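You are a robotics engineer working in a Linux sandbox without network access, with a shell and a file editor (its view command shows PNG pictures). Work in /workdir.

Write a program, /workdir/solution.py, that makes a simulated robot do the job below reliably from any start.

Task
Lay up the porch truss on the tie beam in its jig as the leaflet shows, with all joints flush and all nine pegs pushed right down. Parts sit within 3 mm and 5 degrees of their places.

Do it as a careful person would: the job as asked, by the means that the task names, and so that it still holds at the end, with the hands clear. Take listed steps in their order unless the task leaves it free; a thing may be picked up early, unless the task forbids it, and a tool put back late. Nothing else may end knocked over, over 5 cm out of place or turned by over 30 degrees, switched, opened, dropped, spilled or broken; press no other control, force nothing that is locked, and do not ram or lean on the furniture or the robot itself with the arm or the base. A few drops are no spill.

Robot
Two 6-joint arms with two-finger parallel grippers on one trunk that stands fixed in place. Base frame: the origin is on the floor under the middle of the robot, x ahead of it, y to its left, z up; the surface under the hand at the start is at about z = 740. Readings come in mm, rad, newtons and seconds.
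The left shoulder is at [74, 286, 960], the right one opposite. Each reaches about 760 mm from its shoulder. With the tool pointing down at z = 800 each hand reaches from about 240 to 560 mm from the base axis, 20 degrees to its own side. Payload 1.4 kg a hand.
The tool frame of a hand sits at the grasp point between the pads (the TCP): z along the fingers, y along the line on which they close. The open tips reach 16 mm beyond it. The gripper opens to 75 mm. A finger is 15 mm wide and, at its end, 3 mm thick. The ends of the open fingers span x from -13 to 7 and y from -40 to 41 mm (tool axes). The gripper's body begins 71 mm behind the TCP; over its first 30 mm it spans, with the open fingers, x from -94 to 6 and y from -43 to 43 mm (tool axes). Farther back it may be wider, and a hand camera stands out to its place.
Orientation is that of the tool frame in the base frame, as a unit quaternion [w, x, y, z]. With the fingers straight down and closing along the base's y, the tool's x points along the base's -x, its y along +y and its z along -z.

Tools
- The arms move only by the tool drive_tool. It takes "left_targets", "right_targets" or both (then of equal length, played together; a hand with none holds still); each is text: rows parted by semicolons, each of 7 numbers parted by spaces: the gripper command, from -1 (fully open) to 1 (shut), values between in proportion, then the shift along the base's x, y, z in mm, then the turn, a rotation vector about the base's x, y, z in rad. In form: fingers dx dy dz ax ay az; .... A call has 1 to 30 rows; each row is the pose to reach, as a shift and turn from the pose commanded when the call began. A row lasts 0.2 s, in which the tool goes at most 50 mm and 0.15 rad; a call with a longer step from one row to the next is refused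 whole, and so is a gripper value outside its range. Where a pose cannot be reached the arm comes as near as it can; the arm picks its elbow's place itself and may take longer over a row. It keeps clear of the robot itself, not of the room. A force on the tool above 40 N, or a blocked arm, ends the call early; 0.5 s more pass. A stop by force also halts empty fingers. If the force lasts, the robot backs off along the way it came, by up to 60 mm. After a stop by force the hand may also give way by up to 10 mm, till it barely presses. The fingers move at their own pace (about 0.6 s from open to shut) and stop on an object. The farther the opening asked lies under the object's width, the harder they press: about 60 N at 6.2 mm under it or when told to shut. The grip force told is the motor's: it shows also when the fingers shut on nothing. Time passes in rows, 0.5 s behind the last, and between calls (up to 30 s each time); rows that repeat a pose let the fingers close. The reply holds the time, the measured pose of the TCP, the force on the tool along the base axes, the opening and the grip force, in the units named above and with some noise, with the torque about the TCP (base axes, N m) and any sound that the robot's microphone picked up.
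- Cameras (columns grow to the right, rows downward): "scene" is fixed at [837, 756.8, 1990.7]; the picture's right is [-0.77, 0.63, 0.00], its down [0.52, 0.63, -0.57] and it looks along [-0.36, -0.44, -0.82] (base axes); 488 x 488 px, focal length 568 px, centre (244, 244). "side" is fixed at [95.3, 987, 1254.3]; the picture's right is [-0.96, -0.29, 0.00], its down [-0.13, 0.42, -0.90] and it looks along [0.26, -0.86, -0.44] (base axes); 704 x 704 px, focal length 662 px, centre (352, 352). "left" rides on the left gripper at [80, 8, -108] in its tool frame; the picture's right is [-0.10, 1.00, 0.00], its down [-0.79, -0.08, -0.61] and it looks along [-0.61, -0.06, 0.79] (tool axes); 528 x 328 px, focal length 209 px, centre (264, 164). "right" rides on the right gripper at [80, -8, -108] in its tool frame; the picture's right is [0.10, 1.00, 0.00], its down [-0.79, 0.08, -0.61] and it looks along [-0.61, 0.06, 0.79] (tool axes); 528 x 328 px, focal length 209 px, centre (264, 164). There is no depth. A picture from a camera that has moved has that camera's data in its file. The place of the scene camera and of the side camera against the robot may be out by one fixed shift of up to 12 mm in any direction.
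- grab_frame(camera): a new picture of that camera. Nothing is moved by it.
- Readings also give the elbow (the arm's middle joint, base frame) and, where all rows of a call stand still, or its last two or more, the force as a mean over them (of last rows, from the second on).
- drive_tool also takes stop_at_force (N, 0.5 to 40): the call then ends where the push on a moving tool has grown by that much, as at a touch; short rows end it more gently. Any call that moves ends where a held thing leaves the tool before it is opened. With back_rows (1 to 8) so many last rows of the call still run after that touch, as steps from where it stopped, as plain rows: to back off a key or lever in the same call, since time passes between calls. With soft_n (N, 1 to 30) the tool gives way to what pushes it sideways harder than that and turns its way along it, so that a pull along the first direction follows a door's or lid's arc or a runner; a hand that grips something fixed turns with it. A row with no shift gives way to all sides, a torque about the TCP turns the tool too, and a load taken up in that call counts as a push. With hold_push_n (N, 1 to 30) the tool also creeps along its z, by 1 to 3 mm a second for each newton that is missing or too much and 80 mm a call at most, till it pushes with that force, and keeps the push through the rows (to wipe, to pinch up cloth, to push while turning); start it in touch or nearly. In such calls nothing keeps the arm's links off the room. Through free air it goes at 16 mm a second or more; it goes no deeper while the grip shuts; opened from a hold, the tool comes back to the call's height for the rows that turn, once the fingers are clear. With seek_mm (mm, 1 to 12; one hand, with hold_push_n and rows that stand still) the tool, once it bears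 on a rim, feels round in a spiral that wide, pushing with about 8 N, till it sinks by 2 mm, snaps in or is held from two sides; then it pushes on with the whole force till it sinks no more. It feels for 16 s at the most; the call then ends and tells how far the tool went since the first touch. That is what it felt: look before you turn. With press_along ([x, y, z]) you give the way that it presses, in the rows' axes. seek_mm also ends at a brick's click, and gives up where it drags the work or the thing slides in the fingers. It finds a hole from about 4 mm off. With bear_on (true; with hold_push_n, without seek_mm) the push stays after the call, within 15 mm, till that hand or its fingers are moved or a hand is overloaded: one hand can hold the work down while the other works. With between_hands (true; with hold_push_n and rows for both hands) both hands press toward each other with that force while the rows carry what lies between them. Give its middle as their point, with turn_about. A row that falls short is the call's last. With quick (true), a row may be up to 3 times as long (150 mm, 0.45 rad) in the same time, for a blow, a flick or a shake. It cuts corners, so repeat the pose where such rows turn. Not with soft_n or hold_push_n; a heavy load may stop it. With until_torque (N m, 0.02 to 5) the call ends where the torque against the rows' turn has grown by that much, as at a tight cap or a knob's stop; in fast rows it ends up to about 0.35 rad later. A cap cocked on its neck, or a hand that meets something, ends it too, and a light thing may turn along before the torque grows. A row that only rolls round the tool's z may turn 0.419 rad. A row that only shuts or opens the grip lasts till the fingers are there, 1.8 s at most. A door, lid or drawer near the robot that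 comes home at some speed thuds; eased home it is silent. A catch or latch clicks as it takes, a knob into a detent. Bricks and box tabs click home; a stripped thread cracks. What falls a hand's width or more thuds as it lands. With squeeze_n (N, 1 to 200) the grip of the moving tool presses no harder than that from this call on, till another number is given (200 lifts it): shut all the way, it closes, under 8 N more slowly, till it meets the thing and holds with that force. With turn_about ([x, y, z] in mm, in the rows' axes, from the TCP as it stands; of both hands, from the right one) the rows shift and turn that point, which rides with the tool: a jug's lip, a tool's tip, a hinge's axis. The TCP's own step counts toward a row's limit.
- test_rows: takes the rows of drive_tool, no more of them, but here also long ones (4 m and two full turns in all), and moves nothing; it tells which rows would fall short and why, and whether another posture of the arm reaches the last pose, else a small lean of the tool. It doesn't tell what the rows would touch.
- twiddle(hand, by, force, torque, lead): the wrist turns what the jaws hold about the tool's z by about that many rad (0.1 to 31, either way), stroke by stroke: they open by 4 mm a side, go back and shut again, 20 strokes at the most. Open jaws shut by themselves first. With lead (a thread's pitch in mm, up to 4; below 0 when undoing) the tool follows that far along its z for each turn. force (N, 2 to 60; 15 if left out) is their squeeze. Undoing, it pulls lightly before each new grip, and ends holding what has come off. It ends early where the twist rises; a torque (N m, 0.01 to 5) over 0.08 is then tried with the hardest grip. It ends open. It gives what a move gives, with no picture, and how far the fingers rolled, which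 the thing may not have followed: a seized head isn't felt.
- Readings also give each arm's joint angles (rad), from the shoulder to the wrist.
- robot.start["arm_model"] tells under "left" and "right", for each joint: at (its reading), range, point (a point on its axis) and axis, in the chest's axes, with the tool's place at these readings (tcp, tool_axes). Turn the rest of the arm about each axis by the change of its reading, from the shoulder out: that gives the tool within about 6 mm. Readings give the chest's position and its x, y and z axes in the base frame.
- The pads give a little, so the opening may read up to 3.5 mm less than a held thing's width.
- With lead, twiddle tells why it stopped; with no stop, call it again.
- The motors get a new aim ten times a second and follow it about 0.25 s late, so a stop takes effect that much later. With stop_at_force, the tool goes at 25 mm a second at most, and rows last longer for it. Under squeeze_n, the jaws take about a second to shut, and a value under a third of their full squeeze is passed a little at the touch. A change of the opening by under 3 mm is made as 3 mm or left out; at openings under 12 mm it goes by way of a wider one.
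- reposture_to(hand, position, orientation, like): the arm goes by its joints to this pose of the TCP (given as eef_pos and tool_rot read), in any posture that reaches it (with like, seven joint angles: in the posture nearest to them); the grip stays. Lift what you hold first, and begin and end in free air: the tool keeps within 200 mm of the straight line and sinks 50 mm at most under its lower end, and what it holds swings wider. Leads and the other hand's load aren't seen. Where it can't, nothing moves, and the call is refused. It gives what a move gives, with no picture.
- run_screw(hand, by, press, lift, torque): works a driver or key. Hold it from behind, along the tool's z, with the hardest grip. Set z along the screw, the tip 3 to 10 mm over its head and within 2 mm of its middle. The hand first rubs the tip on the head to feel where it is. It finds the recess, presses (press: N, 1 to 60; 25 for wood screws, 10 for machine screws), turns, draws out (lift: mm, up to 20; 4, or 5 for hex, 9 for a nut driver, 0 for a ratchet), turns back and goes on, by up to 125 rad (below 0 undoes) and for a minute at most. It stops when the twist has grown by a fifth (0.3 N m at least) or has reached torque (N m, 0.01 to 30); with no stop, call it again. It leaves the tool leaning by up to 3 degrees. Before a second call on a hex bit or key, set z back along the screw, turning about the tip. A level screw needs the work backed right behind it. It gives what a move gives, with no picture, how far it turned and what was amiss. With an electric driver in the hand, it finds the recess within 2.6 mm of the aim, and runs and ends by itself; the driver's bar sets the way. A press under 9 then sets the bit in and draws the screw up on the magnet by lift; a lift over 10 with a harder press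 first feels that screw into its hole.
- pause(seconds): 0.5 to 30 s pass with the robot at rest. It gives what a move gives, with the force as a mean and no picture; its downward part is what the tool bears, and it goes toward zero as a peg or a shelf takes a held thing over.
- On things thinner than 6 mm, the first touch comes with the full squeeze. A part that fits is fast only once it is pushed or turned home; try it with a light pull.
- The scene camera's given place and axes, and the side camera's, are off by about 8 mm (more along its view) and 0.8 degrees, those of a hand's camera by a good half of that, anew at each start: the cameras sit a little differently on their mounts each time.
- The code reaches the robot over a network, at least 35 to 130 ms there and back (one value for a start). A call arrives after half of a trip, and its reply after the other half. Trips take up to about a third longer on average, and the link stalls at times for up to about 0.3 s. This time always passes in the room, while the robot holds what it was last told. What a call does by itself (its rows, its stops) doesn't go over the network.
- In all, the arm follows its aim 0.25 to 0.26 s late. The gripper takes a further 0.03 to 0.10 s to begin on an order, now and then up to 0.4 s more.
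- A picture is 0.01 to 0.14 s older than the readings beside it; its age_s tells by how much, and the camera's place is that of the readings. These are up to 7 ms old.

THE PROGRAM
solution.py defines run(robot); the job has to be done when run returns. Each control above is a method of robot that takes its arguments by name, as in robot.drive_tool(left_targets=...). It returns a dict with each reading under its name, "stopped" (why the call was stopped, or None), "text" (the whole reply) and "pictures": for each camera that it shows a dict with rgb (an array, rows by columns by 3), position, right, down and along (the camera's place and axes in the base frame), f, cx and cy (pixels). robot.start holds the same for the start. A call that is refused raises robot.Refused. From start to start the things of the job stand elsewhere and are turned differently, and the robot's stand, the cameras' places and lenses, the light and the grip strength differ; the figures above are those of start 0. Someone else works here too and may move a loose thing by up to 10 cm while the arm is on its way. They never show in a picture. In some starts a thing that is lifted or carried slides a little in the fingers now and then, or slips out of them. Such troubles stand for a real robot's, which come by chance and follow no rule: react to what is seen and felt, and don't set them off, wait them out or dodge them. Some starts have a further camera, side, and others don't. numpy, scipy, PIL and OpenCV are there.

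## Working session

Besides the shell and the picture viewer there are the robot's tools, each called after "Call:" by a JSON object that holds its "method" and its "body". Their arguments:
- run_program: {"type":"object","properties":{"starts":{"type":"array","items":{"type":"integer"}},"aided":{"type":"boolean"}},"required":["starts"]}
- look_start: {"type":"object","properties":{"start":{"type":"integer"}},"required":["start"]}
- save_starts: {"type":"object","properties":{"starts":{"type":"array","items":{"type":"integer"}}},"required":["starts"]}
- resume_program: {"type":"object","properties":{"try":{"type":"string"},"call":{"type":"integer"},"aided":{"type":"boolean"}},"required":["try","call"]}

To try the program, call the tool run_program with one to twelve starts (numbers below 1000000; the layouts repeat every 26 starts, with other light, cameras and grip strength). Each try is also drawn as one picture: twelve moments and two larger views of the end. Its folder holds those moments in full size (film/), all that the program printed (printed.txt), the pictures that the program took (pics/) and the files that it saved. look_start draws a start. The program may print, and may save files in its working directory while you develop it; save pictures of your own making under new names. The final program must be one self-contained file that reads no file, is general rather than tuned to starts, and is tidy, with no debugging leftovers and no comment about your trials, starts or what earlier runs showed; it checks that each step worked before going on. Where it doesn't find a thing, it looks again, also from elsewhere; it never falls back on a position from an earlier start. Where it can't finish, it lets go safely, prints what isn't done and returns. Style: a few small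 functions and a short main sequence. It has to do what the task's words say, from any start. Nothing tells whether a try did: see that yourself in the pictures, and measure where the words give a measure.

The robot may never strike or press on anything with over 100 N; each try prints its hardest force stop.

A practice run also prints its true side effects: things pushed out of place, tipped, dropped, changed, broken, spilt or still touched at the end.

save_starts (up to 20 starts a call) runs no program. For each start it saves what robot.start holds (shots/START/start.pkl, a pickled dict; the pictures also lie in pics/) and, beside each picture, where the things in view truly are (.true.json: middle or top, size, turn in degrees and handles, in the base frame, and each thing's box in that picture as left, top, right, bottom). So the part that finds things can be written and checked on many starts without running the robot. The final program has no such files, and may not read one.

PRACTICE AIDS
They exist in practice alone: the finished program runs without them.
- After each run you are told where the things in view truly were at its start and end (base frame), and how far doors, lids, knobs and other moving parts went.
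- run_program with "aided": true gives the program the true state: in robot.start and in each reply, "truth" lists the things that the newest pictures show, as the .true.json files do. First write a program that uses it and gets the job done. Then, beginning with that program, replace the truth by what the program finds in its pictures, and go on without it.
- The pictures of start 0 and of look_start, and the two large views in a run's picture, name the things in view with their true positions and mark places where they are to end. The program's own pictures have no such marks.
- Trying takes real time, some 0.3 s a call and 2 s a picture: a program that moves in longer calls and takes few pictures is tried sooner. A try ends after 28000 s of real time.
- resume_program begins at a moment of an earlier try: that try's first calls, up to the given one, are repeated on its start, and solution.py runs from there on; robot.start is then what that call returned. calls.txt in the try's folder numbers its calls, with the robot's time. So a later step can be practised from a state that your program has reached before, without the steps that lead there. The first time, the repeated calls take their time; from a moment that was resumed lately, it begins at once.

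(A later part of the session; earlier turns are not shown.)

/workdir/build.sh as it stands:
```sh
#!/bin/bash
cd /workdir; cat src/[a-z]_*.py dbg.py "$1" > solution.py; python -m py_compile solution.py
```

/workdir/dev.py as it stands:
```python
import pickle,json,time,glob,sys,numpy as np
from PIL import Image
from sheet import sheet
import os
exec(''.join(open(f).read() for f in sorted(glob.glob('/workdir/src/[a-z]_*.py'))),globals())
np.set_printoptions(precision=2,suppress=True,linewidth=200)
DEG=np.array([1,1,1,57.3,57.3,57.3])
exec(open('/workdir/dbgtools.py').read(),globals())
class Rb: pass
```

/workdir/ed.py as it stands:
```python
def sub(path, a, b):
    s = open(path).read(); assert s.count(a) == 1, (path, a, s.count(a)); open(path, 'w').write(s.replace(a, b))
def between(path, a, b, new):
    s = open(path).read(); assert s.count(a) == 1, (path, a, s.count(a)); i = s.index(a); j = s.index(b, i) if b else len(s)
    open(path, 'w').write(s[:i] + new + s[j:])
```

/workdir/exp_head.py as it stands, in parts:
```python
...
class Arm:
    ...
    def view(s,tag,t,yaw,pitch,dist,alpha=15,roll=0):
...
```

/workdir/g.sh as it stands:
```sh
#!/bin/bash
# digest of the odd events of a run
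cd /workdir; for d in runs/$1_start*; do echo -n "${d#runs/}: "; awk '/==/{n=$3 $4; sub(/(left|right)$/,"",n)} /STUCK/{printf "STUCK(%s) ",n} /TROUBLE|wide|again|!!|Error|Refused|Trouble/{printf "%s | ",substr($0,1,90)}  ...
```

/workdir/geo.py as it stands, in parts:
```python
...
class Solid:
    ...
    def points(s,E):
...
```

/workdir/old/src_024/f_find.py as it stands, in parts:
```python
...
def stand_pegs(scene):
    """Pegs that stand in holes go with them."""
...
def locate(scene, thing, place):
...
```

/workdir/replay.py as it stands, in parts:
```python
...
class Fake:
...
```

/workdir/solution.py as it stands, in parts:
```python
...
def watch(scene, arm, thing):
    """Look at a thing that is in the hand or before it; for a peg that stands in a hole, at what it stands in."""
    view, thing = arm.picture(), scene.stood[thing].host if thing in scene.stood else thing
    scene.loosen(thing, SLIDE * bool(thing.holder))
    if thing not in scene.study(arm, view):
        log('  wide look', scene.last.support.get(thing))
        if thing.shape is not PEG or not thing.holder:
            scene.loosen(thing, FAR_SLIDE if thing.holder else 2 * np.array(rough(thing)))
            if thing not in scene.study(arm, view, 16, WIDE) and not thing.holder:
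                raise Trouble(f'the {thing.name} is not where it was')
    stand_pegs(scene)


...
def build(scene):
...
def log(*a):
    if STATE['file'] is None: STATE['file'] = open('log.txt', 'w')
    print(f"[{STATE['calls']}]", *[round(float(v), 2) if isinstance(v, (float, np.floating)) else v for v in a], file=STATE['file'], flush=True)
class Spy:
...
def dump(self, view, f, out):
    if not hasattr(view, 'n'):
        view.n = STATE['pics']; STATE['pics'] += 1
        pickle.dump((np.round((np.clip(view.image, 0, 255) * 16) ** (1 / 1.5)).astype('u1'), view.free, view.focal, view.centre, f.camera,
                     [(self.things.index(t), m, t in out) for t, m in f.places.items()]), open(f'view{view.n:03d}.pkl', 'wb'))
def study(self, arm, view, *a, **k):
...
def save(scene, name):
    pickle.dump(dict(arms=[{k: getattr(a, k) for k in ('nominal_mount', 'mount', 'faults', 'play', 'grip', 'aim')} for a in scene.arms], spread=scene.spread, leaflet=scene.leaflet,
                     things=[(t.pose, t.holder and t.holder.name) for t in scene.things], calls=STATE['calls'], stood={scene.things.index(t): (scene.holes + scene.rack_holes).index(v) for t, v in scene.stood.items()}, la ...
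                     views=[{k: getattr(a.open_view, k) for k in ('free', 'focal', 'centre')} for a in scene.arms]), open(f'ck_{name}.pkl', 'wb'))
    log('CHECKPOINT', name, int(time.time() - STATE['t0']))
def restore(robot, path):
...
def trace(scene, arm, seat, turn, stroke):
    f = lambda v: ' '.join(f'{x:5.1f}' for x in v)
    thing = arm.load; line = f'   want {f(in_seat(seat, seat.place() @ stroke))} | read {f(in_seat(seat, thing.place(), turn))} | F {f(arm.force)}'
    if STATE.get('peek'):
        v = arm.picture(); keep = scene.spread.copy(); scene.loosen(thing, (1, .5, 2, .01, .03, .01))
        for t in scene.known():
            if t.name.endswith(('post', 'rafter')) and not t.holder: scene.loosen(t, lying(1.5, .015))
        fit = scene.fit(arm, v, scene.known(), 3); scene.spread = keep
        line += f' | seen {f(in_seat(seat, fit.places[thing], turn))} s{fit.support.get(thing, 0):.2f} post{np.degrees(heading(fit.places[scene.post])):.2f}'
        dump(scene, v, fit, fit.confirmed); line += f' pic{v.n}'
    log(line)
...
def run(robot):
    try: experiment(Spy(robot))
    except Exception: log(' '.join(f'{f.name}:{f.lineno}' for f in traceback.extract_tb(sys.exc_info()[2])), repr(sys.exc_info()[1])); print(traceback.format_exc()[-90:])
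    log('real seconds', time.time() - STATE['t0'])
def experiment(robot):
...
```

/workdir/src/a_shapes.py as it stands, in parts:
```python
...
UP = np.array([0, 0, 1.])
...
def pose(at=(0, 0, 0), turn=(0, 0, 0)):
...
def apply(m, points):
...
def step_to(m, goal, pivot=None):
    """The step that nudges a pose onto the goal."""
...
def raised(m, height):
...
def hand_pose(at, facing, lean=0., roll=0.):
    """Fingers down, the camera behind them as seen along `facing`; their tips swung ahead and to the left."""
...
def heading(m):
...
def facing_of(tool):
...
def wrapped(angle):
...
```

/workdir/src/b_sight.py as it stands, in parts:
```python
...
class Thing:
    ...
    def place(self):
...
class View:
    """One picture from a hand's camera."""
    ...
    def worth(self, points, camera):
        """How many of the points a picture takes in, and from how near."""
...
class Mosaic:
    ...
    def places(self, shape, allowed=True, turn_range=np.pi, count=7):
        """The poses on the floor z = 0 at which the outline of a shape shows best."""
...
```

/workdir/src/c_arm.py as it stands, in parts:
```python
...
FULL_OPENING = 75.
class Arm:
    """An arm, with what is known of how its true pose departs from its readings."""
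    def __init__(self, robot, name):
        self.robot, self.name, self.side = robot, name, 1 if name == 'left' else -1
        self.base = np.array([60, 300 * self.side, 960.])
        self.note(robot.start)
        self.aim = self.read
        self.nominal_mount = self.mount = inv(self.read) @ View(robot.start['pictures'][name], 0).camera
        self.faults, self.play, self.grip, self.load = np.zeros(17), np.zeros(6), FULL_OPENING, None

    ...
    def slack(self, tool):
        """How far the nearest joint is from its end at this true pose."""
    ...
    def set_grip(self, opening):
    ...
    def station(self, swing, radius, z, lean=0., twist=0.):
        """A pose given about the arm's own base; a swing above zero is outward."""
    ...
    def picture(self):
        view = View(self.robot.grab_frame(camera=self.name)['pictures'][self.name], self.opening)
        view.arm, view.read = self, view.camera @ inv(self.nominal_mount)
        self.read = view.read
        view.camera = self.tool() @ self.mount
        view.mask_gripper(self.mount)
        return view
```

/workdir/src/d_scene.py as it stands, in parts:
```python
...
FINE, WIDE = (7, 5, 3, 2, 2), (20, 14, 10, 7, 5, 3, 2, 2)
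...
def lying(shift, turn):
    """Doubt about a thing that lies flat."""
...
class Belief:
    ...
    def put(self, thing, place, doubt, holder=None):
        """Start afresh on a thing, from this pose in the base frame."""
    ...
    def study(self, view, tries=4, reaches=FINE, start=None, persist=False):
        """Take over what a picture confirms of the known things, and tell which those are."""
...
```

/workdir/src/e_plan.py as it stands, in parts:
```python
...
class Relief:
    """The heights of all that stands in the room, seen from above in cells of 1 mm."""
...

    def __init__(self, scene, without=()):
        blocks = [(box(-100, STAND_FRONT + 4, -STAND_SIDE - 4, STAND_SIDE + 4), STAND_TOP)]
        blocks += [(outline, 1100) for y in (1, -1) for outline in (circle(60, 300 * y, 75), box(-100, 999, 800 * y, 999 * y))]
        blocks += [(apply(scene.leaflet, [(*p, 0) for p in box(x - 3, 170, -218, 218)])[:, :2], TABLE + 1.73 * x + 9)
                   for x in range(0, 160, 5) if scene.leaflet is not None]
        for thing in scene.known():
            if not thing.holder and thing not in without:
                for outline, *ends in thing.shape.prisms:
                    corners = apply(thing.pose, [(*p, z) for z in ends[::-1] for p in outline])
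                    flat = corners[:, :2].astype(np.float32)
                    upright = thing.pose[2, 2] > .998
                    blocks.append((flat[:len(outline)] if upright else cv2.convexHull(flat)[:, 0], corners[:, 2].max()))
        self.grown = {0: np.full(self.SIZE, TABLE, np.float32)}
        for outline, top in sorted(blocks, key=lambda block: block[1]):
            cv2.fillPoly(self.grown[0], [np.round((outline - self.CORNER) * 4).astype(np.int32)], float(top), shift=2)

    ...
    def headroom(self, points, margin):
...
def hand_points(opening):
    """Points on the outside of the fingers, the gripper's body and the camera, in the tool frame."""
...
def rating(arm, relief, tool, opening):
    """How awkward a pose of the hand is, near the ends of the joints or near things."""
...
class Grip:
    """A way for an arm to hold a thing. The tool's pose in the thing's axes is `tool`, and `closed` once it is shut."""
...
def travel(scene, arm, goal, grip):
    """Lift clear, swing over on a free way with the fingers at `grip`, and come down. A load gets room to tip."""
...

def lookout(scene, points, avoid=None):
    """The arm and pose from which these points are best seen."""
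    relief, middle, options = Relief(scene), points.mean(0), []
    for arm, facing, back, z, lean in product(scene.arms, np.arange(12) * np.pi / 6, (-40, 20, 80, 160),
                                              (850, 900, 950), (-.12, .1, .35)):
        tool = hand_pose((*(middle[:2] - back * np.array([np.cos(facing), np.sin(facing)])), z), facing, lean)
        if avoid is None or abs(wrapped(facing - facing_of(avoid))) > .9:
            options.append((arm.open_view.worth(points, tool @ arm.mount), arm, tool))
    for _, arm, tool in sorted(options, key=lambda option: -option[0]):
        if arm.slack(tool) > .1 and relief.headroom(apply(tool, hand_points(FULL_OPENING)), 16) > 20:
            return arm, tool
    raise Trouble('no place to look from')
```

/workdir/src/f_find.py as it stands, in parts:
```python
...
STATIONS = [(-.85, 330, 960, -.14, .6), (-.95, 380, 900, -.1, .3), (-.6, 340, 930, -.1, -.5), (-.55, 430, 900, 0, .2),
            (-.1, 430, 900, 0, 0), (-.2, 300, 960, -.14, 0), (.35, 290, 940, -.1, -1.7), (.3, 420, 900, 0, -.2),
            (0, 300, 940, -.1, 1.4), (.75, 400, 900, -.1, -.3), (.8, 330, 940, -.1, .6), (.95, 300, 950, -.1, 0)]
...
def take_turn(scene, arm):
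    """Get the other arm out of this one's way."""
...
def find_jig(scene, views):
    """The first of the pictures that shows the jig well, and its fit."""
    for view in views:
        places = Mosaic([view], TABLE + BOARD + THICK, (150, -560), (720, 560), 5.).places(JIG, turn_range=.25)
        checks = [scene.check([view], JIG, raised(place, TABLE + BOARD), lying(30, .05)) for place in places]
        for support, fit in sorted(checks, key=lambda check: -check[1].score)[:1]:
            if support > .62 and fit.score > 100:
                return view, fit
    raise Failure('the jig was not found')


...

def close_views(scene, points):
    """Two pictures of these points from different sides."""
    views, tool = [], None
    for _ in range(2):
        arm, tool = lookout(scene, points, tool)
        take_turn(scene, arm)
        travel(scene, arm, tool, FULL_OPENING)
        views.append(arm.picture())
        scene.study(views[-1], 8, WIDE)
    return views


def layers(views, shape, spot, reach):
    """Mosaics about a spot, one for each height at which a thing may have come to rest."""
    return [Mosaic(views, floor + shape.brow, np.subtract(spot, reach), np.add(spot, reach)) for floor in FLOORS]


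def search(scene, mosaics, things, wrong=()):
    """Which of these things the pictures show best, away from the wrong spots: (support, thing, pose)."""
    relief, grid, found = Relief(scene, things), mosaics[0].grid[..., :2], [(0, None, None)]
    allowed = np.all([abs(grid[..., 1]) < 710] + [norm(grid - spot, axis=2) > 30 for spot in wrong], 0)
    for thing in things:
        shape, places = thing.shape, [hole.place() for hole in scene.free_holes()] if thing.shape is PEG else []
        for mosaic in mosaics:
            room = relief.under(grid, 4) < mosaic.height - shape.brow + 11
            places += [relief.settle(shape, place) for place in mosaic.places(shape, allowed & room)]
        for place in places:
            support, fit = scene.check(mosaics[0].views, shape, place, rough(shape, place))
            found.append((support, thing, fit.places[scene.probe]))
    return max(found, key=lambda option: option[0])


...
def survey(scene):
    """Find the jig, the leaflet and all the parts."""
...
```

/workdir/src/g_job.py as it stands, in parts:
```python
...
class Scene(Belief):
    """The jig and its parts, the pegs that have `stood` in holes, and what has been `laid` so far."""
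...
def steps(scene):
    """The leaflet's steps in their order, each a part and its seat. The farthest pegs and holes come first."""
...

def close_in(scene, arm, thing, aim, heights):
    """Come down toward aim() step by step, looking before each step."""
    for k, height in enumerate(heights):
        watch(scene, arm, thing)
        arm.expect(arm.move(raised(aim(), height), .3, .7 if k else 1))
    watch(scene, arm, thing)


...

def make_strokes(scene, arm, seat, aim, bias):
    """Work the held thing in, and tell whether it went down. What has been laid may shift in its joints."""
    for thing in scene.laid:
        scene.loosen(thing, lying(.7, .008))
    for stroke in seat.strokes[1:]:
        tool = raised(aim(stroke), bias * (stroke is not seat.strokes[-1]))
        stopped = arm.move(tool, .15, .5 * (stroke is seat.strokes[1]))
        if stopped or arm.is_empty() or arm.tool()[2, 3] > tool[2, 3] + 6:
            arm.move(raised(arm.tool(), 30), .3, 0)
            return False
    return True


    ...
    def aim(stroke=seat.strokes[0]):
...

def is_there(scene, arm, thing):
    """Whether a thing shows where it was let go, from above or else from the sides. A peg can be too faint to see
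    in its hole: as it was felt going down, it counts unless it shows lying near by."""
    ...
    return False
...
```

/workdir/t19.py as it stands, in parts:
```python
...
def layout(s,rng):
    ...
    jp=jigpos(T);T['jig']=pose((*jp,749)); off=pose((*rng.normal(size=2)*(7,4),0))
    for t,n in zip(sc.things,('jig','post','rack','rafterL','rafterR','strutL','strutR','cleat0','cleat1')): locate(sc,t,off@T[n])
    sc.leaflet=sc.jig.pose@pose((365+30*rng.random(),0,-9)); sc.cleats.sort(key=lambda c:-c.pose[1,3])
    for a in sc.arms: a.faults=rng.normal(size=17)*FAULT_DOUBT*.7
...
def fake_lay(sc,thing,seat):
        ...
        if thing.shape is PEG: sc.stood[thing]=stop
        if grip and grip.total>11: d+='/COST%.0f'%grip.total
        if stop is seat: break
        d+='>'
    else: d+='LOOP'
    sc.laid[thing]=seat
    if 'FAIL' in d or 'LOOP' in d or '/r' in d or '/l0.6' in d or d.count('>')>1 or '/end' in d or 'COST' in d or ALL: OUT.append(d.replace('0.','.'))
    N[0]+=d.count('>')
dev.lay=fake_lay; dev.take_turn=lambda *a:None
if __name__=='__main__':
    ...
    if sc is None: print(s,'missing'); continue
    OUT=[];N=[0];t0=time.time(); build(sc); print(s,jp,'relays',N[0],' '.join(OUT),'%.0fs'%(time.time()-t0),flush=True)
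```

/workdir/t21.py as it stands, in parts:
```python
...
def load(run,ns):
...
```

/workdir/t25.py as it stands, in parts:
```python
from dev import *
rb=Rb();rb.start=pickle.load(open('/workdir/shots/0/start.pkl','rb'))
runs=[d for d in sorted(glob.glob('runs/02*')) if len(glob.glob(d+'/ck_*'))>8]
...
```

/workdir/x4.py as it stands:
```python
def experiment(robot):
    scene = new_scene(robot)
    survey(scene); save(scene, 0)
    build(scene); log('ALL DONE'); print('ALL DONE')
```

```bash
cd /workdir && python - <<'E'
from ed import *
P, F = 'src/e_plan.py', 'src/f_find.py'
between(P, "\n\ndef lookout(scene", None, "")
between(F, "def close_views(scene, points):", "def layers(", '''def lookout(scene, points, avoid=None):
    """The arm and pose from which these points are best seen, facing otherwise than the pose to avoid."""
    relief, middle = Relief(scene), points.mean(0)
    options = [(arm, arm.station(*station)) for arm, station in product(scene.arms, STATIONS)]
    for arm, facing, back, z, lean in product(scene.arms, np.arange(12) * np.pi / 6, (-40, 20, 80, 160),
                                              (850, 900, 950), (-.12, .1, .35)):
        if avoid is None or abs(wrapped(facing - facing_of(avoid))) > .9:
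            at = *(middle[:2] - back * np.array([np.cos(facing), np.sin(facing)])), z
            options.append((arm, hand_pose(at, facing, lean)))
    return max(((arm, tool) for arm, tool in options
                if arm.slack(tool) > .1 and relief.headroom(apply(tool, hand_points(FULL_OPENING)), 16) > 20),
               key=lambda option: option[0].open_view.worth(points, option[1] @ option[0].mount))


def close_views(scene, points):
    """Two pictures of these points from different sides."""
    views, tool = [], None
    for _ in range(2):
        arm, tool = lookout(scene, points, tool)
        with suppress(Trouble):
            take_turn(scene, arm)
            travel(scene, arm, tool, FULL_OPENING)
        views.append(arm.picture())
        scene.study(views[-1], 8, WIDE)
    return views


''')
sub(F, """    options = [(arm, arm.station(*station)) for arm, station in product(scene.arms, STATIONS)]
    for arm, facing, back, z, lean in product(scene.arms, np.arange(12) * np.pi / 6, (-40, 20, 80, 160),
                                              (850, 900, 950), (-.12, .1, .35)):
        if avoid is None or abs(wrapped(facing - facing_of(avoid))) > .9:
            at = *(middle[:2] - back * np.array([np.cos(facing), np.sin(facing)])), z
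            options.append((arm, hand_pose(at, facing, lean)))
    return max(((arm, tool) for arm, tool in options
                if arm.slack(tool) > .1 and relief.headroom(apply(tool, hand_points(FULL_OPENING)), 16) > 20),
               key=lambda option: option[0].open_view.worth(points, option[1] @ option[0].mount))
""", """    ways = product(np.arange(12) * np.pi / 6, (-40, 20, 80, 160), (850, 900, 950), (-.12, .1, .35))
    tools = [hand_pose((*(middle[:2] - back * np.array([np.cos(facing), np.sin(facing)])), z), facing, lean)
             for facing, back, z, lean in ways]
    options = [(arm.open_view.worth(points, tool @ arm.mount), arm, tool) for arm in scene.arms
               for tool in tools + [arm.station(*station) for station in STATIONS]
               if arm.slack(tool) > .1 and relief.headroom(apply(tool, hand_points(FULL_OPENING)), 16) > 20
               and (avoid is None or abs(wrapped(facing_of(tool) - facing_of(avoid))) > .9)]
    return max(options, key=first_of)[1:]
""")
for f in (P, F):
    s = open(f).read().replace('cost_of', 'first_of').replace('key=lambda option: option[0])', 'key=first_of)'); open(f, 'w').write(s)
sub(F, "    return max(options, key=first_of)[1:]", "    return max(options, key=first_of)[1:]")
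E
cat > dbg.py <<'E'


# ---- dev only
import sys, pickle, time, json, traceback
from PIL import Image
np.set_printoptions(precision=2, suppress=True, linewidth=200)
DEG = np.array([1, 1, 1, 57.3, 57.3, 57.3])
exec(open('/workdir/dbgtools.py').read(), globals())
STATE = dict(calls=0, pics=0, t0=time.time(), file=None, reply=None)
def log(*a):
    if STATE['file'] is None: STATE['file'] = open('log.txt', 'w')
    STATE['file'].write(' '.join(str(round(float(v), 2) if isinstance(v, (float, np.floating)) else v) for v in (f"[{STATE['calls']}]", *a)) + '\n'); STATE['file'].flush()
_print = print
def print(*a): log('TROUBLE' if 'again' in a[0] else 'SAYS', *a); _print(a[0][:60]) if 'again' not in a[0] else None
class Spy:
    def __init__(s, robot): s.r = robot; s.start = robot.start; s.Refused = robot.Refused
    def __getattr__(s, n):
        def call(**k):
            r = getattr(s.r, n)(**k); STATE['calls'] += 1; STATE['reply'] = r
            if 'truth' in r: STATE['truth'] = r['truth']
            if n != 'grab_frame' and (r.get('stopped') or 'reach' in r['text']): log('!!', r.get('stopped'), [l[:200] for l in r['text'].split('\n') if not l.startswith(('left_', 'right_', 'chest', 'time'))])
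            return r
        return call
def wrap(owner, name):
    def deco(new):
        space = globals() if owner is None else None
        old = space[name] if space else getattr(owner, name)
        f = lambda *a, **k: new(old, *a, **k)
        space.__setitem__(name, f) if space else setattr(owner, name, f)
    return deco
@wrap(Belief, 'accept')
def _(old, self, arm, fit): self.last = fit; return old(self, arm, fit)
@wrap(Belief, 'study')
def _(old, self, view, *a, **k):
    if hasattr(view, 'n') and a[:1] == (16,): log('  wide look')
    out = old(self, view, *a, **k); f = self.last
    if not hasattr(view, 'n'): view.n = STATE['pics']; STATE['pics'] += 1
    pickle.dump((np.round((np.clip(view.image, 0, 255) * 16) ** (1 / 1.5)).astype('u1'), view.free, view.focal, view.centre, f.camera,
                 [(self.things.index(t), m, t in out) for t, m in f.places.items()]), open(f'view{view.n:03d}.pkl', 'wb'))
    return out
@wrap(Seat, '__init__')
def _(old, self, place, strokes, at=(0, 0), direction=0., *a, **k): old(self, place, strokes, at, direction, *a, **k); self.frame = pose((*at, 0), UP * direction)
@wrap(Grip, '__init__')
def _(old, self, *a): old(self, *a); self.lean, self.roll = a[-2:]
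@wrap(None, 'search')
def _(old, scene, *a):
    r = old(scene, *a)
    log('  search', r[1] and r[1].name, r[0], *((apply(r[2], r[1].shape.middle).round(), np.degrees(heading(r[2])).round(), r[2][2, :3], 'pic', STATE['pics'] - 1) if r[1] else ())); return r
@wrap(None, 'plan')
def _(old, scene, thing, seat):
    grip, stop = old(scene, thing, seat); log('==', thing.name, grip.arm.name, grip.width, grip.lean, grip.roll, stop is seat, stop.place()[:3, 3]); return grip, stop
@wrap(None, 'take')
def _(old, scene, thing, grip): old(scene, thing, grip); STATE['held'] = thing.pose; log('closed', grip.arm.opening)
@wrap(None, 'close_in')
def _(old, scene, arm, thing, aim, heights):
    old(scene, arm, thing, aim, heights)
    log('  off', step_to(aim(), arm.tool()) * DEG, 's', scene.last.support.get(thing), *(('slid', step_to(STATE['held'], thing.pose, np.zeros(3)) * DEG) if thing.holder else ()), 'pic', STATE['pics'] - 1)
def in_seat(seat, place, turn=np.eye(4)):
    return step_to(np.eye(4), inv(seat.place() @ seat.frame) @ place @ inv(turn) @ seat.frame) * DEG
@wrap(None, 'make_strokes')
def _(old, scene, arm, seat, aim, bias):
    f = lambda v: ' '.join(f'{x:5.1f}' for x in v); strokes = iter(seat.strokes[1:]); thing = arm.load
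    turn = inv(seat.place()) @ aim(np.eye(4)) @ thing.pose
    def move(tool, pace, trim):
        r = Arm.move(arm, tool, pace, trim)
        if pace < .2: log(f'   want {f(in_seat(seat, seat.place() @ next(strokes)))} | read {f(in_seat(seat, thing.place(), turn))} | F {f(arm.force)}')
        return r
    arm.move = move
    try: ok = old(scene, arm, seat, aim, bias)
    finally: del arm.move
    if not ok: log('STUCK')
    return ok
@wrap(None, 'is_there')
def _(old, scene, arm, thing):
    n, was = STATE['pics'], thing.pose; r = old(scene, arm, thing)
    log('SITS', r, scene.last.support.get(thing), step_to(was, thing.pose, thing.middle()) * DEG, *(['looked again'] if STATE['pics'] > n + 1 else [])); return r
@wrap(None, 'survey')
def _(old, scene): STATE['scene'] = scene; old(scene); save(scene, 0)
@wrap(None, 'lay')
def _(old, scene, thing, seat):
    if thing not in scene.laid: old(scene, thing, seat); save(scene, len(scene.laid))
def save(scene, name):
    T, H = scene.things, scene.holes + scene.rack_holes
    pickle.dump(dict(arms=[{k: getattr(a, k) for k in ('nominal_mount', 'mount', 'faults', 'play', 'grip', 'aim')} for a in scene.arms], spread=scene.spread, leaflet=scene.leaflet,
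                     things=[t.pose for t in T], calls=STATE['calls'], stood={T.index(t): H.index(v) for t, v in scene.stood.items()}, laid=[T.index(t) for t in scene.laid],
                     views=[{k: getattr(a.open_view, k) for k in ('free', 'focal', 'centre')} for a in scene.arms]), open(f'ck_{name}.pkl', 'wb'))
    log('CHECKPOINT', name, int(time.time() - STATE['t0']))
def restore(robot, path):
    d = pickle.load(open(path, 'rb')); STATE['calls'] = d['calls']
    st = pickle.load(open('/workdir/shots/0/start.pkl', 'rb')); st.update({k: v for k, v in robot.start.items() if k != 'pictures'}); robot.start = st
    STATE['scene'] = scene = Scene(robot); T, H = scene.things, scene.holes + scene.rack_holes
    for a, v, w in zip(scene.arms, d['arms'], d['views']):
        a.__dict__.update(v); a.open_view = View.__new__(View); a.open_view.__dict__.update(w)
    for t, m in zip(T, d['things']): t.pose = m
    scene.spread, scene.leaflet = d['spread'], d['leaflet']
    scene.stood = {T[k]: H[v] for k, v in d['stood'].items()}; scene.laid = [T[k] for k in d['laid']]
    return scene
experiment = run
def run(robot):
    try: experiment(Spy(robot))
    except Exception: log(' '.join(f'{f.name}:{f.lineno}' for f in traceback.extract_tb(sys.exc_info()[2]) if f.name not in ('_', '<lambda>')), repr(sys.exc_info()[1])); _print(traceback.format_exc()[-90:])
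    log('real seconds', time.time() - STATE['t0'])
E
: > x4.py
cat > x6.py <<'E'
# practice: imitate drops (fingers opened on the way) and slides (thing taken elsewhere than believed)
RNG = np.random.default_rng(int(time.time() * 1e3) % 2 ** 32); DONE = set()
P_DROP, P_SLIDE = dict(peg=.2, cleat=0, other=0), dict(peg=.3, cleat=.4, other=.3)
P_DROP = dict(peg=.2, cleat=.25, other=.25)
kind = lambda thing: thing.name if thing.name in P_DROP else 'other'
@wrap(None, 'take')
def _(old, scene, thing, grip):
    STATE['drop'] = None; r = RNG.random()
    if thing in DONE: return old(scene, thing, grip)
    DONE.add(thing)
    if r < P_DROP[kind(thing)]:
        old(scene, thing, grip); STATE['drop'] = RNG.random() * 1.3 - .3
    elif r > 1 - P_SLIDE[kind(thing)]:
        depth = (thing.shape.high[2] - apply(grip.tool, (0, 0, 15))[2]); good = grip.tool
        off = pose((0, 0, 7 - depth)) if RNG.random() < .5 else pose(turn=(0, RNG.choice((-.2, .2)), 0))
        if rating(grip.arm, Relief(scene, [thing]), thing.pose @ good @ off, grip.width + 14) > 3: return old(scene, thing, grip)
        grip.tool = good @ off; old(scene, thing, grip); log('MIMIC slide', step_to(thing.pose, off @ thing.pose, np.zeros(3)) * DEG)
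        grip.arm.move(raised(grip.arm.tool(), 9), .3, 0); STATE['held'] = thing.pose = off @ thing.pose
    else: old(scene, thing, grip)
@wrap(Arm, 'follow')
def _(old, arm, path, trim=1.):
    d = STATE.get('drop')
    if d is None or not arm.load or (d > 0 and pace_lift(path)): return old(arm, path, trim)
    STATE['drop'] = None; k = max(1, int(len(path) * (d if d > 0 else RNG.uniform(.2, 1))))
    old(arm, path[:k], trim); log('MIMIC drop', arm.load.name, arm.load.middle().round())
    arm.grip = arm.opening + 8; old(arm, (path[k:] + [path[-1]] * 3)[:3], 0); arm.set_grip(0)
    return 'mimic: it left the fingers'
def pace_lift(path): return norm(path[0][:2, 3] - path[-1][:2, 3]) < 8
E
cat >> dev.py <<'E'
new_scene = Scene
E
python - <<'E'
import re
s = open('/workdir/t19.py').read()
s = s.replace("for t,n in zip(sc.things,('jig','post','rack','rafterL','rafterR','strutL','strutR','cleat0','cleat1')): locate(sc,t,off@T[n])", "for t,n in zip(sc.things,('jig','rack','post','rafterL','rafterR','strutL','strutR','cleat0','cleat1')): sc.put(t,off@T[n],lying(1,.01))\n    sc.stand_pegs()")
s = s.replace("; sc.cleats.sort(key=lambda c:-c.pose[1,3])", "").replace("sc.laid[thing]=seat", "sc.laid.append(thing)").replace("        if grip and grip.total>11: d+='/COST%.0f'%grip.total\n", "")
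s = s.replace("dev.lay=fake_lay; dev.take_turn=lambda *a:None", "_gi=Grip.__init__\ndef gi(self,*a): _gi(self,*a); self.lean,self.roll=a[-2:]\nGrip.__init__=gi").replace("build(sc);", "[fake_lay(sc,*q) for q in steps(sc)];")
open('/workdir/t19.py', 'w').write(s)
s = open('/workdir/g.sh').read().replace('/TROUBLE|wide|again|!!|Error|Refused|Trouble/', '/TROUBLE|MIMIC|again|!!|Error|Refused|Not fin/').replace('/ALL DONE/', '/laid up/').replace('printf "%s | ",substr($0,1,90)', 'l=$0; sub(/TROUBLE Trying again, as the /,"",l); sub(/SITS True.*looked again/,"relook",l); printf "%s | ",substr(l,1,90)')
open('/workdir/g.sh', 'w').write(s)
E
./build.sh x4.py && python t19.py 0 8 13 && ls shots | tr '\n' ' '
```

```text
0 (235, 40) relays 3  17s
8 (285, -60) relays 3 rst:r/l.6>r 19s
13 (235, -110) relays 2 ppe:r/l.6 ppe:r/l.6 16s
0 1 10 11 12 13 14 15 16 17 18 19 2 20 21 22 23 24 25 26 27 28 29 3 30 31 32 33 34 35 36 37 38 39 4 5 6 60 7 8 9 
```

```bash
cd /workdir && cat > t22.py <<'E'
import replay,dev; from replay import *
dev.travel=lambda *a:None
_s=dev.search
def se(*a):
    r=_s(*a); L.append(f'{r[1].name[:7]}:{r[0]:.2f}'+('T' if r[2][2,2]<.9999 else '')); return r
dev.search=se
for run in sys.argv[1:]:
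    t0=time.time();rb=Fake(run); sc=Scene(rb); L=[]
    try: survey(sc)
    except Failure as e: print('FAILURE',e)
    print(run,int(time.time()-t0),'s',' '.join(L))
E
python t22.py runs/023_start35 & python t22.py runs/023_start60; wait
```

```text
runs/023_start60 56 s king po:0.86 right r:0.85 left ra:0.83 peg rac:0.88 left st:0.88 left st:0.89 right s:0.85 right s:0.84 cleat:0.82 cleat:0.78
runs/023_start35 58 s king po:0.88 right r:0.82 left ra:0.73 peg rac:0.73 right s:0.85 right s:0.86 left st:0.82 left st:0.84 cleat:0.78 cleat:0.78
```

```bash
cd /workdir && ./build.sh x6.py && echo ok
```

```text
ok
```

Call:
{"method": "run_program", "body": {"starts": [0,1,2,3], "aided": true}}

```text
start 0: the program ran to its end; ended at 1486 s after 692 calls; force stops 1, the hardest at 52 N; side effects: none; picture: runs/025_start0/film.png
truly, at the start (base frame, mm): wide king post middle [384.0, 485.0, 755.0], turned 13.0 degrees; long rafter middle [419.0, 242.0, 755.0], turned 135.0 degrees; long rafter middle [416.0, -165.0, 755.0], turned -135.0 degrees; red strut middle [249.0, -359.0, 755.0], turned 2.0 degrees; red strut middle [274.0, -534.0, 755.0], turned 18.0 degrees; dovetailed cleat middle [434.0, 322.0, 755.0], turned -106.0 degrees; dovetailed cleat middle [524.0, 271.0, 755.0], turned -56.0 degrees; short peg middle [476.0, -278.0, 775.0], turned -109.0 degrees; short peg middle [465.0, -312.0, 775.0], turned -109.0 degrees; short peg middle [453.0, -346.0, 775.0], turned -109.0 degrees; short peg middle [510.0, -289.0, 775.0], turned -109.0 degrees; short peg middle [499.0, -324.0, 775.0], turned -109.0 degrees; short peg middle [487.0, -358.0, 775.0], turned -109.0 degrees; short peg middle [544.0, -301.0, 775.0], turned -109.0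 degrees; short peg middle [533.0, -335.0, 775.0], turned -109.0 degrees; short peg middle [521.0, -369.0, 775.0], turned -109.0 degrees
truly, at the end (base frame, mm): wide king post middle [354.0, 39.0, 764.0], turned 0.0 degrees; long rafter middle [338.0, 166.0, 764.0], turned 135.0 degrees; long rafter middle [337.0, -88.0, 764.0], turned -135.0 degrees; red strut middle [333.0, 86.0, 764.0], turned 45.0 degrees; red strut middle [332.0, -7.0, 764.0], turned -45.0 degrees; dovetailed cleat middle [347.0, 193.0, 764.0], turned -45.0 degrees; dovetailed cleat middle [347.0, -115.0, 764.0], turned -135.0 degrees; short peg middle [451.0, 25.0, 777.0], turned 117.0 degrees; short peg middle [375.0, -50.0, 776.0], turned 4.0 degrees; short peg middle [234.0, -191.0, 777.0], turned -172.0 degrees; short peg middle [451.0, 54.0, 776.0], turned -63.0 degrees; short peg middle [235.0, 40.0, 777.0], turned -109.0 degrees; short peg middle [301.0, 25.0, 776.0], turned -153.0 degrees; short peg middle [235.0, 269.0, 777.0], turned 95.0 degrees; short peg middle [376.0, 128.0, 776.0], turned 94.0 degrees; short peg middle [301.0, 54.0, 776.0], turned -41.0 degrees
The truss is laid up and pegged.

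start 1: the program ran to its end; ended at 876 s after 539 calls; force stops 0; side effects: none; picture: runs/025_start1/film.png
truly, at the start (base frame, mm): wide king post middle [416.0, 464.0, 755.0], turned -30.0 degrees; long rafter middle [466.0, 144.0, 755.0], turned 135.0 degrees; long rafter middle [466.0, -265.0, 755.0], turned -135.0 degrees; red strut middle [322.0, -472.0, 755.0], turned 15.0 degrees; red strut middle [288.0, -570.0, 755.0], turned -171.0 degrees; dovetailed cleat middle [434.0, 254.0, 755.0], turned -59.0 degrees; dovetailed cleat middle [565.0, 238.0, 755.0], turned -122.0 degrees; short peg middle [524.0, -360.0, 775.0], turned -84.0 degrees; short peg middle [528.0, -396.0, 775.0], turned -84.0 degrees; short peg middle [531.0, -432.0, 775.0], turned -84.0 degrees; short peg middle [560.0, -357.0, 775.0], turned -84.0 degrees; short peg middle [563.0, -393.0, 775.0], turned -84.0 degrees; short peg middle [567.0, -428.0, 775.0], turned -84.0 degrees; short peg middle [596.0, -353.0, 775.0], turned -84.0 degrees; short peg middle [599.0, -389.0, 775.0], turned -84.0 degrees; short peg middle [603.0, -425.0, 775.0], turned -84.0 degrees
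truly, at the end (base frame, mm): wide king post middle [404.0, -60.0, 764.0], turned 0.0 degrees; long rafter middle [388.0, 67.0, 764.0], turned 135.0 degrees; long rafter middle [388.0, -188.0, 764.0], turned -135.0 degrees; red strut middle [383.0, -14.0, 764.0], turned 45.0 degrees; red strut middle [383.0, -107.0, 764.0], turned -45.0 degrees; dovetailed cleat middle [396.0, 94.0, 764.0], turned -45.0 degrees; dovetailed cleat middle [397.0, -215.0, 764.0], turned -137.0 degrees; short peg middle [285.0, -291.0, 777.0], turned -175.0 degrees; short peg middle [426.0, -150.0, 777.0], turned 6.0 degrees; short peg middle [500.0, -75.0, 776.0], turned -83.0 degrees; short peg middle [351.0, -75.0, 776.0], turned 48.0 degrees; short peg middle [292.0, -77.0, 785.0], turned -158.0 degrees; short peg middle [500.0, -46.0, 777.0], turned -83.0 degrees; short peg middle [351.0, -46.0, 777.0], turned -17.0 degrees; short peg middle [426.0, 29.0, 776.0], turned 6.0 degrees; short peg middle [285.0, 170.0, 777.0], turned 10.0 degrees
The truss is laid up and pegged.

start 2: the program ran to its end; ended at 1894 s after 675 calls; force stops 0; side effects: none; picture: runs/025_start2/film.png
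truly, at the start (base frame, mm): wide king post middle [353.0, 278.0, 755.0], turned 8.0 degrees; long rafter middle [423.0, 22.0, 755.0], turned 134.0 degrees; long rafter middle [416.0, -365.0, 755.0], turned -135.0 degrees; red strut middle [426.0, -631.0, 755.0], turned -109.0 degrees; red strut middle [288.0, -631.0, 755.0], turned 105.0 degrees; dovetailed cleat middle [447.0, 183.0, 755.0], turned -96.0 degrees; dovetailed cleat middle [463.0, 113.0, 755.0], turned -88.0 degrees; short peg middle [517.0, -473.0, 775.0], turned -96.0 degrees; short peg middle [513.0, -509.0, 775.0], turned -96.0 degrees; short peg middle [509.0, -545.0, 775.0], turned -96.0 degrees; short peg middle [552.0, -477.0, 775.0], turned -96.0 degrees; short peg middle [549.0, -513.0, 775.0], turned -96.0 degrees; short peg middle [545.0, -549.0, 775.0], turned -96.0 degrees; short peg middle [588.0, -481.0, 775.0], turned -96.0 degrees; short peg middle [584.0, -517.0, 775.0], turned -96.0 degrees; short peg middle [581.0, -553.0, 775.0], turned -96.0 degrees
truly, at the end (base frame, mm): wide king post middle [354.0, -160.0, 764.0], turned 0.0 degrees; long rafter middle [337.0, -33.0, 764.0], turned 135.0 degrees; long rafter middle [338.0, -288.0, 764.0], turned -135.0 degrees; red strut middle [332.0, -114.0, 764.0], turned 45.0 degrees; red strut middle [333.0, -206.0, 764.0], turned -45.0 degrees; dovetailed cleat middle [347.0, -6.0, 764.0], turned -46.0 degrees; dovetailed cleat middle [347.0, -314.0, 764.0], turned -135.0 degrees; short peg middle [517.0, -474.0, 775.0], turned -96.0 degrees; short peg middle [513.0, -509.0, 775.0], turned -96.0 degrees; short peg middle [509.0, -545.0, 775.0], turned -96.0 degrees; short peg middle [553.0, -477.0, 775.0], turned -96.0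 degrees; short peg middle [549.0, -513.0, 775.0], turned -96.0 degrees; short peg middle [545.0, -549.0, 775.0], turned -96.0 degrees; short peg middle [588.0, -481.0, 775.0], turned -96.0 degrees; short peg middle [585.0, -517.0, 775.0], turned -96.0 degrees; short peg middle [556.0, -203.0, 768.0], turned -41.0 degrees
Not finished, as the peg could not be laid. Not laid: peg, p

start 3: the program ran to its end; ended at 2711 s after 830 calls; force stops 0; side effects: none; picture: runs/025_start3/film.png
truly, at the start (base frame, mm): wide king post middle [451.0, 363.0, 755.0], turned -1.0 degrees; long rafter middle [509.0, 144.0, 755.0], turned 132.0 degrees; long rafter middle [460.0, -296.0, 755.0], turned -131.0 degrees; red strut middle [236.0, -541.0, 755.0], turned -114.0 degrees; red strut middle [466.0, -533.0, 755.0], turned -14.0 degrees; dovetailed cleat middle [578.0, 249.0, 755.0], turned -67.0 degrees; dovetailed cleat middle [446.0, 440.0, 755.0], turned -95.0 degrees; short peg middle [547.0, -259.0, 775.0], turned -128.0 degrees; short peg middle [524.0, -287.0, 775.0], turned -128.0 degrees; short peg middle [502.0, -315.0, 775.0], turned -128.0 degrees; short peg middle [575.0, -281.0, 775.0], turned -128.0 degrees; short peg middle [553.0, -309.0, 775.0], turned -128.0 degrees; short peg middle [530.0, -337.0, 775.0], turned -128.0 degrees; short peg middle [603.0, -303.0, 775.0], turned -128.0 degrees; short peg middle [581.0, -332.0, 775.0], turned -128.0 degrees; short peg middle [559.0, -360.0, 775.0], turned -128.0 degrees
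truly, at the end (base frame, mm): wide king post middle [404.0, -60.0, 764.0], turned 0.0 degrees; long rafter middle [388.0, 67.0, 764.0], turned 135.0 degrees; long rafter middle [387.0, -188.0, 764.0], turned -135.0 degrees; red strut middle [383.0, -14.0, 764.0], turned 45.0 degrees; red strut middle [383.0, -107.0, 764.0], turned -46.0 degrees; dovetailed cleat middle [397.0, -216.0, 764.0], turned -134.0 degrees; dovetailed cleat middle [397.0, 94.0, 764.0], turned -45.0 degrees; short peg middle [547.0, -259.0, 775.0], turned -129.0 degrees; short peg middle [524.0, -287.0, 775.0], turned -129.0 degrees; short peg middle [502.0, -315.0, 775.0], turned -129.0 degrees; short peg middle [575.0, -281.0, 775.0], turned -129.0 degrees; short peg middle [553.0, -309.0, 775.0], turned -129.0 degrees; short peg middle [530.0, -338.0, 775.0], turned -129.0 degrees; short peg middle [422.0, 191.0, 746.0], turned -44.0 degrees; short peg middle [581.0, -332.0, 775.0], turned -129.0 degrees; short peg middle [558.0, -360.0, 775.0], turned -128.0 degrees
Not finished, as the peg could not be laid. Not laid: peg, p
```

```bash
cd /workdir; ./g.sh 025 | cut -c1-1500; awk '/CHECKPOINT 11/{p=1} /CHECKPOINT 12/{p=0} p' runs/025_start1/log.txt | cut -c1-150
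```

```text
025_start0: [95] MIMIC slide [ -0.  -0. -14.   0.   0.   0.] | [121] MIMIC slide [ -0.   0. -14.   0.   0.   0.] | STUCK(leftrafter) [168] MIMIC slide [-0.    0.    0.    0.   11.46  0.  ] | STUCK(rightrafter) [209] left strut is not where it was. | [406] MIMIC drop cleat [309.  30. 835.] | [408] left arm was stopped: mimic: it left the fingers. | [551] relook | [666] MIMIC slide [ -0.     0.    -0.     0.   -11.46   0.  ] | [676] !! stopped in row 2 (right hand): the force on the tool passed its limit at 52 N (th | STUCK(peg) DONE
025_start1: [122] MIMIC slide [ 0.    0.   -0.   -0.   11.46  0.  ] | [176] MIMIC slide [ -0.     0.     0.    -0.   -11.46   0.  ] | [207] MIMIC slide [ 0.  0. -5.  0.  0.  0.] | [233] MIMIC drop cleat [547. 191. 799.] | [235] left arm was stopped: mimic: it left the fingers. | [380] MIMIC slide [ 0.    0.   -0.    0.   11.46 -0.  ] | STUCK(peg) STUCK(peg) STUCK(peg) STUCK(peg) [421] peg does not go in. | STUCK(peg) [452] relook | [503] MIMIC slide [ 0.  0. -7.  0.  0.  0.] | DONE
025_start2: [71] MIMIC slide [  0.   0. -14.   0.   0.   0.] | [248] MIMIC drop cleat [359.  93. 802.] | [250] left arm was stopped: mimic: it left the fingers. | [294] MIMIC slide [ 0.  0. -5.  0.  0.  0.] | [340] MIMIC drop peg [ 565. -201.  924.] | [342] right arm was stopped: mimic: it left the fingers. | [405] TROUBLE Trying again, as there is no way to bring the peg to its place. | [422] TROUBLE Trying again, as there is no way to bring the peg to its place. | [478] TROUBLE Trying again, as there is no way to bring the peg to its place. | [513] TROUBLE Trying again, as there is no way to bring the peg to its place. | [540] TROUBLE Trying again, as there is no way to bring the peg to its place. | [561] TROUBLE Trying again, as there is no way to bring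 the peg to its place. | [609] TROUBLE Trying again, as there is no way to bring the peg to its place. | [620] TROUBLE Trying again, as there is no way to bring the peg to its place. | [673] TROUBLE Trying again, as there is no way to bring the peg to its place. | [673] SAYS Not finished, as the peg could not be laid. Not laid: peg, peg, peg, peg, peg,  | 
025_start3: [150] MIMIC drop left strut [ 250. -550.  783.] | [152] right arm was stopped: mimic: it left the fingers. | [229] MIMIC drop cleat [426. 151. 811.] | [231] left arm was stopped: mimic: it left the fingers. | [293] MIMIC drop cleat [581. 251. 779.] | [295] left arm was stopped: mimic: it left the fingers. | [357] MIMIC drop peg [355.  88. 948.] | [359] right arm was stopped: mimic: it left the fingers. | [439] TROUBLE Trying again, as there is no way to bring the peg to its place. | [468] TROUBLE Trying again, as there is no way to bring the peg to its place. | [566] TROUBLE Trying again, as there is no way to bring the peg to its place. | [581] TROUBLE Trying again, as there is no way to bring the peg to its place. | [617] TROUBLE Trying again, as there is no way to bring the peg to its place. | [686] peg is not where it was. | [773] TROUBLE Trying again, as there is no way to bring the peg to its place. | [819] TROUBLE Trying again, as there is no way to bring the peg to its place. | [828] TROUBLE Trying again, as there is no way to bring the peg to its place. | [828] SAYS Not finished, as the peg could not be laid. Not laid: peg, peg, peg, peg, peg,  | 
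[372] CHECKPOINT 11 679
[372] == peg right 12 -0.15 0 True [286.11 -61.9  749.  ]
[379]   off [-0.19 -0.15  0.01 -0.22  0.4   0.41] s 0.69 pic 119
[380] closed 10.5
[380] MIMIC slide [ 0.    0.   -0.    0.   11.46 -0.  ]
[389]   off [ 0.04  1.65  0.12  0.26 -0.16 -0.09] s None slid [0. 0. 0. 0. 0. 0.] pic 122
[390]    want   0.0   0.0  20.0   0.0   0.0   0.0 | read  -0.4  -6.2  27.4  -1.4  -0.0  -0.0 | F  -0.5   0.1  15.9
[391] STUCK
[399]   off [ 0.11  0.03  0.72  0.06 -0.11 -0.21] s None slid [0. 0. 0. 0. 0. 0.] pic 126
[400]    want   0.0   0.0  20.0   0.0   0.0   0.0 | read  -2.8   2.4  26.0   0.6   0.8  -0.2 | F  -0.2  -1.0  10.8
[401]    want   0.0   0.0   8.0   0.0   0.0   0.0 | read -10.7  10.7  18.2   2.8   2.7  -0.2 | F  -1.5   0.0  11.8
[402] STUCK
[409]   off [-0.01 -1.21  0.49 -0.51 -0.06 -0.15] s 0.6 slid [  5.34  -0.36  -0.07   0.17 -19.55   0.12] pic 130
[410]    want   0.0   0.0  20.0   0.0   0.0   0.0 | read  -4.1   4.0  25.1   1.4   1.4  -0.1 | F   0.7  -2.5   7.5
[411] STUCK
[418]   off [-0.06 -0.79  0.71  0.1   0.07  0.35] s 0.67 slid [  6.23  -0.42   0.36  -0.03 -20.3    0.01] pic 134
[419]    want   0.0   0.0  20.0   0.0   0.0   0.0 | read   0.0   2.2  24.1   0.8   0.3   0.2 | F   0.9  -0.7   6.4
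[420]    want   0.0   0.0   8.0   0.0   0.0   0.0 | read  -5.2   7.7  17.9   2.5   2.0  -0.4 | F  -0.9  -1.7   8.3
[421] STUCK
[421] TROUBLE Trying again, as the peg does not go in.
[429]   off [0.29 0.35 2.04 0.15 0.17 0.23] s 0.69 slid [  7.59  -0.72   0.8   -0.32 -19.97  -0.39] pic 137
[430]    want   0.0   0.0  20.0   0.0   0.0   0.0 | read   0.1   0.6  20.6   0.0  -0.0   0.0 | F   0.6  -0.9   1.1
[431]    want   0.0   0.0   8.0   0.0   0.0   0.0 | read  -2.7   3.0  12.7   0.9   0.7  -0.2 | F   0.2  -0.6   6.0
[432]    want   0.0   0.0  -3.0   0.0   0.0   0.0 | read  -5.5   5.7   4.5   1.6   1.5  -0.4 | F  -0.7   0.4   6.4
[433] STUCK
[441]   off [ 1.09 -0.76  1.57 -0.07 -0.01 -0.39] s 0.7 slid [  5.93  -0.74  -0.1   -0.59 -19.02  -0.13] pic 141
[442]    want   0.0   0.0  20.0   0.0   0.0   0.0 | read  -0.5  -0.7  21.5  -0.2  -0.2  -0.1 | F  -0.9  -1.1   2.0
[443]    want   0.0   0.0   8.0   0.0   0.0   0.0 | read  -0.4  -0.1   9.8  -0.2  -0.1   0.0 | F  -0.5  -1.4   1.9
[444]    want   0.0   0.0  -3.0   0.0   0.0   0.0 | read  -2.2   0.9  -0.1   0.4   0.4  -0.2 | F  -0.2  -2.1   9.4
[452]   search peg 0.57 [290. -75. 789.] 23.0 [ 1.   -0.07 -0.  ] pic 144
[452] SITS True None [0. 0. 0. 0. 0. 0.] looked again
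```

```bash
cd /workdir && python vw.py runs/025_start1 119 122 126 130 137 141 -c 3 -z 5 -w 520 -box 200 90 330 220
```

```text
(no output)
```

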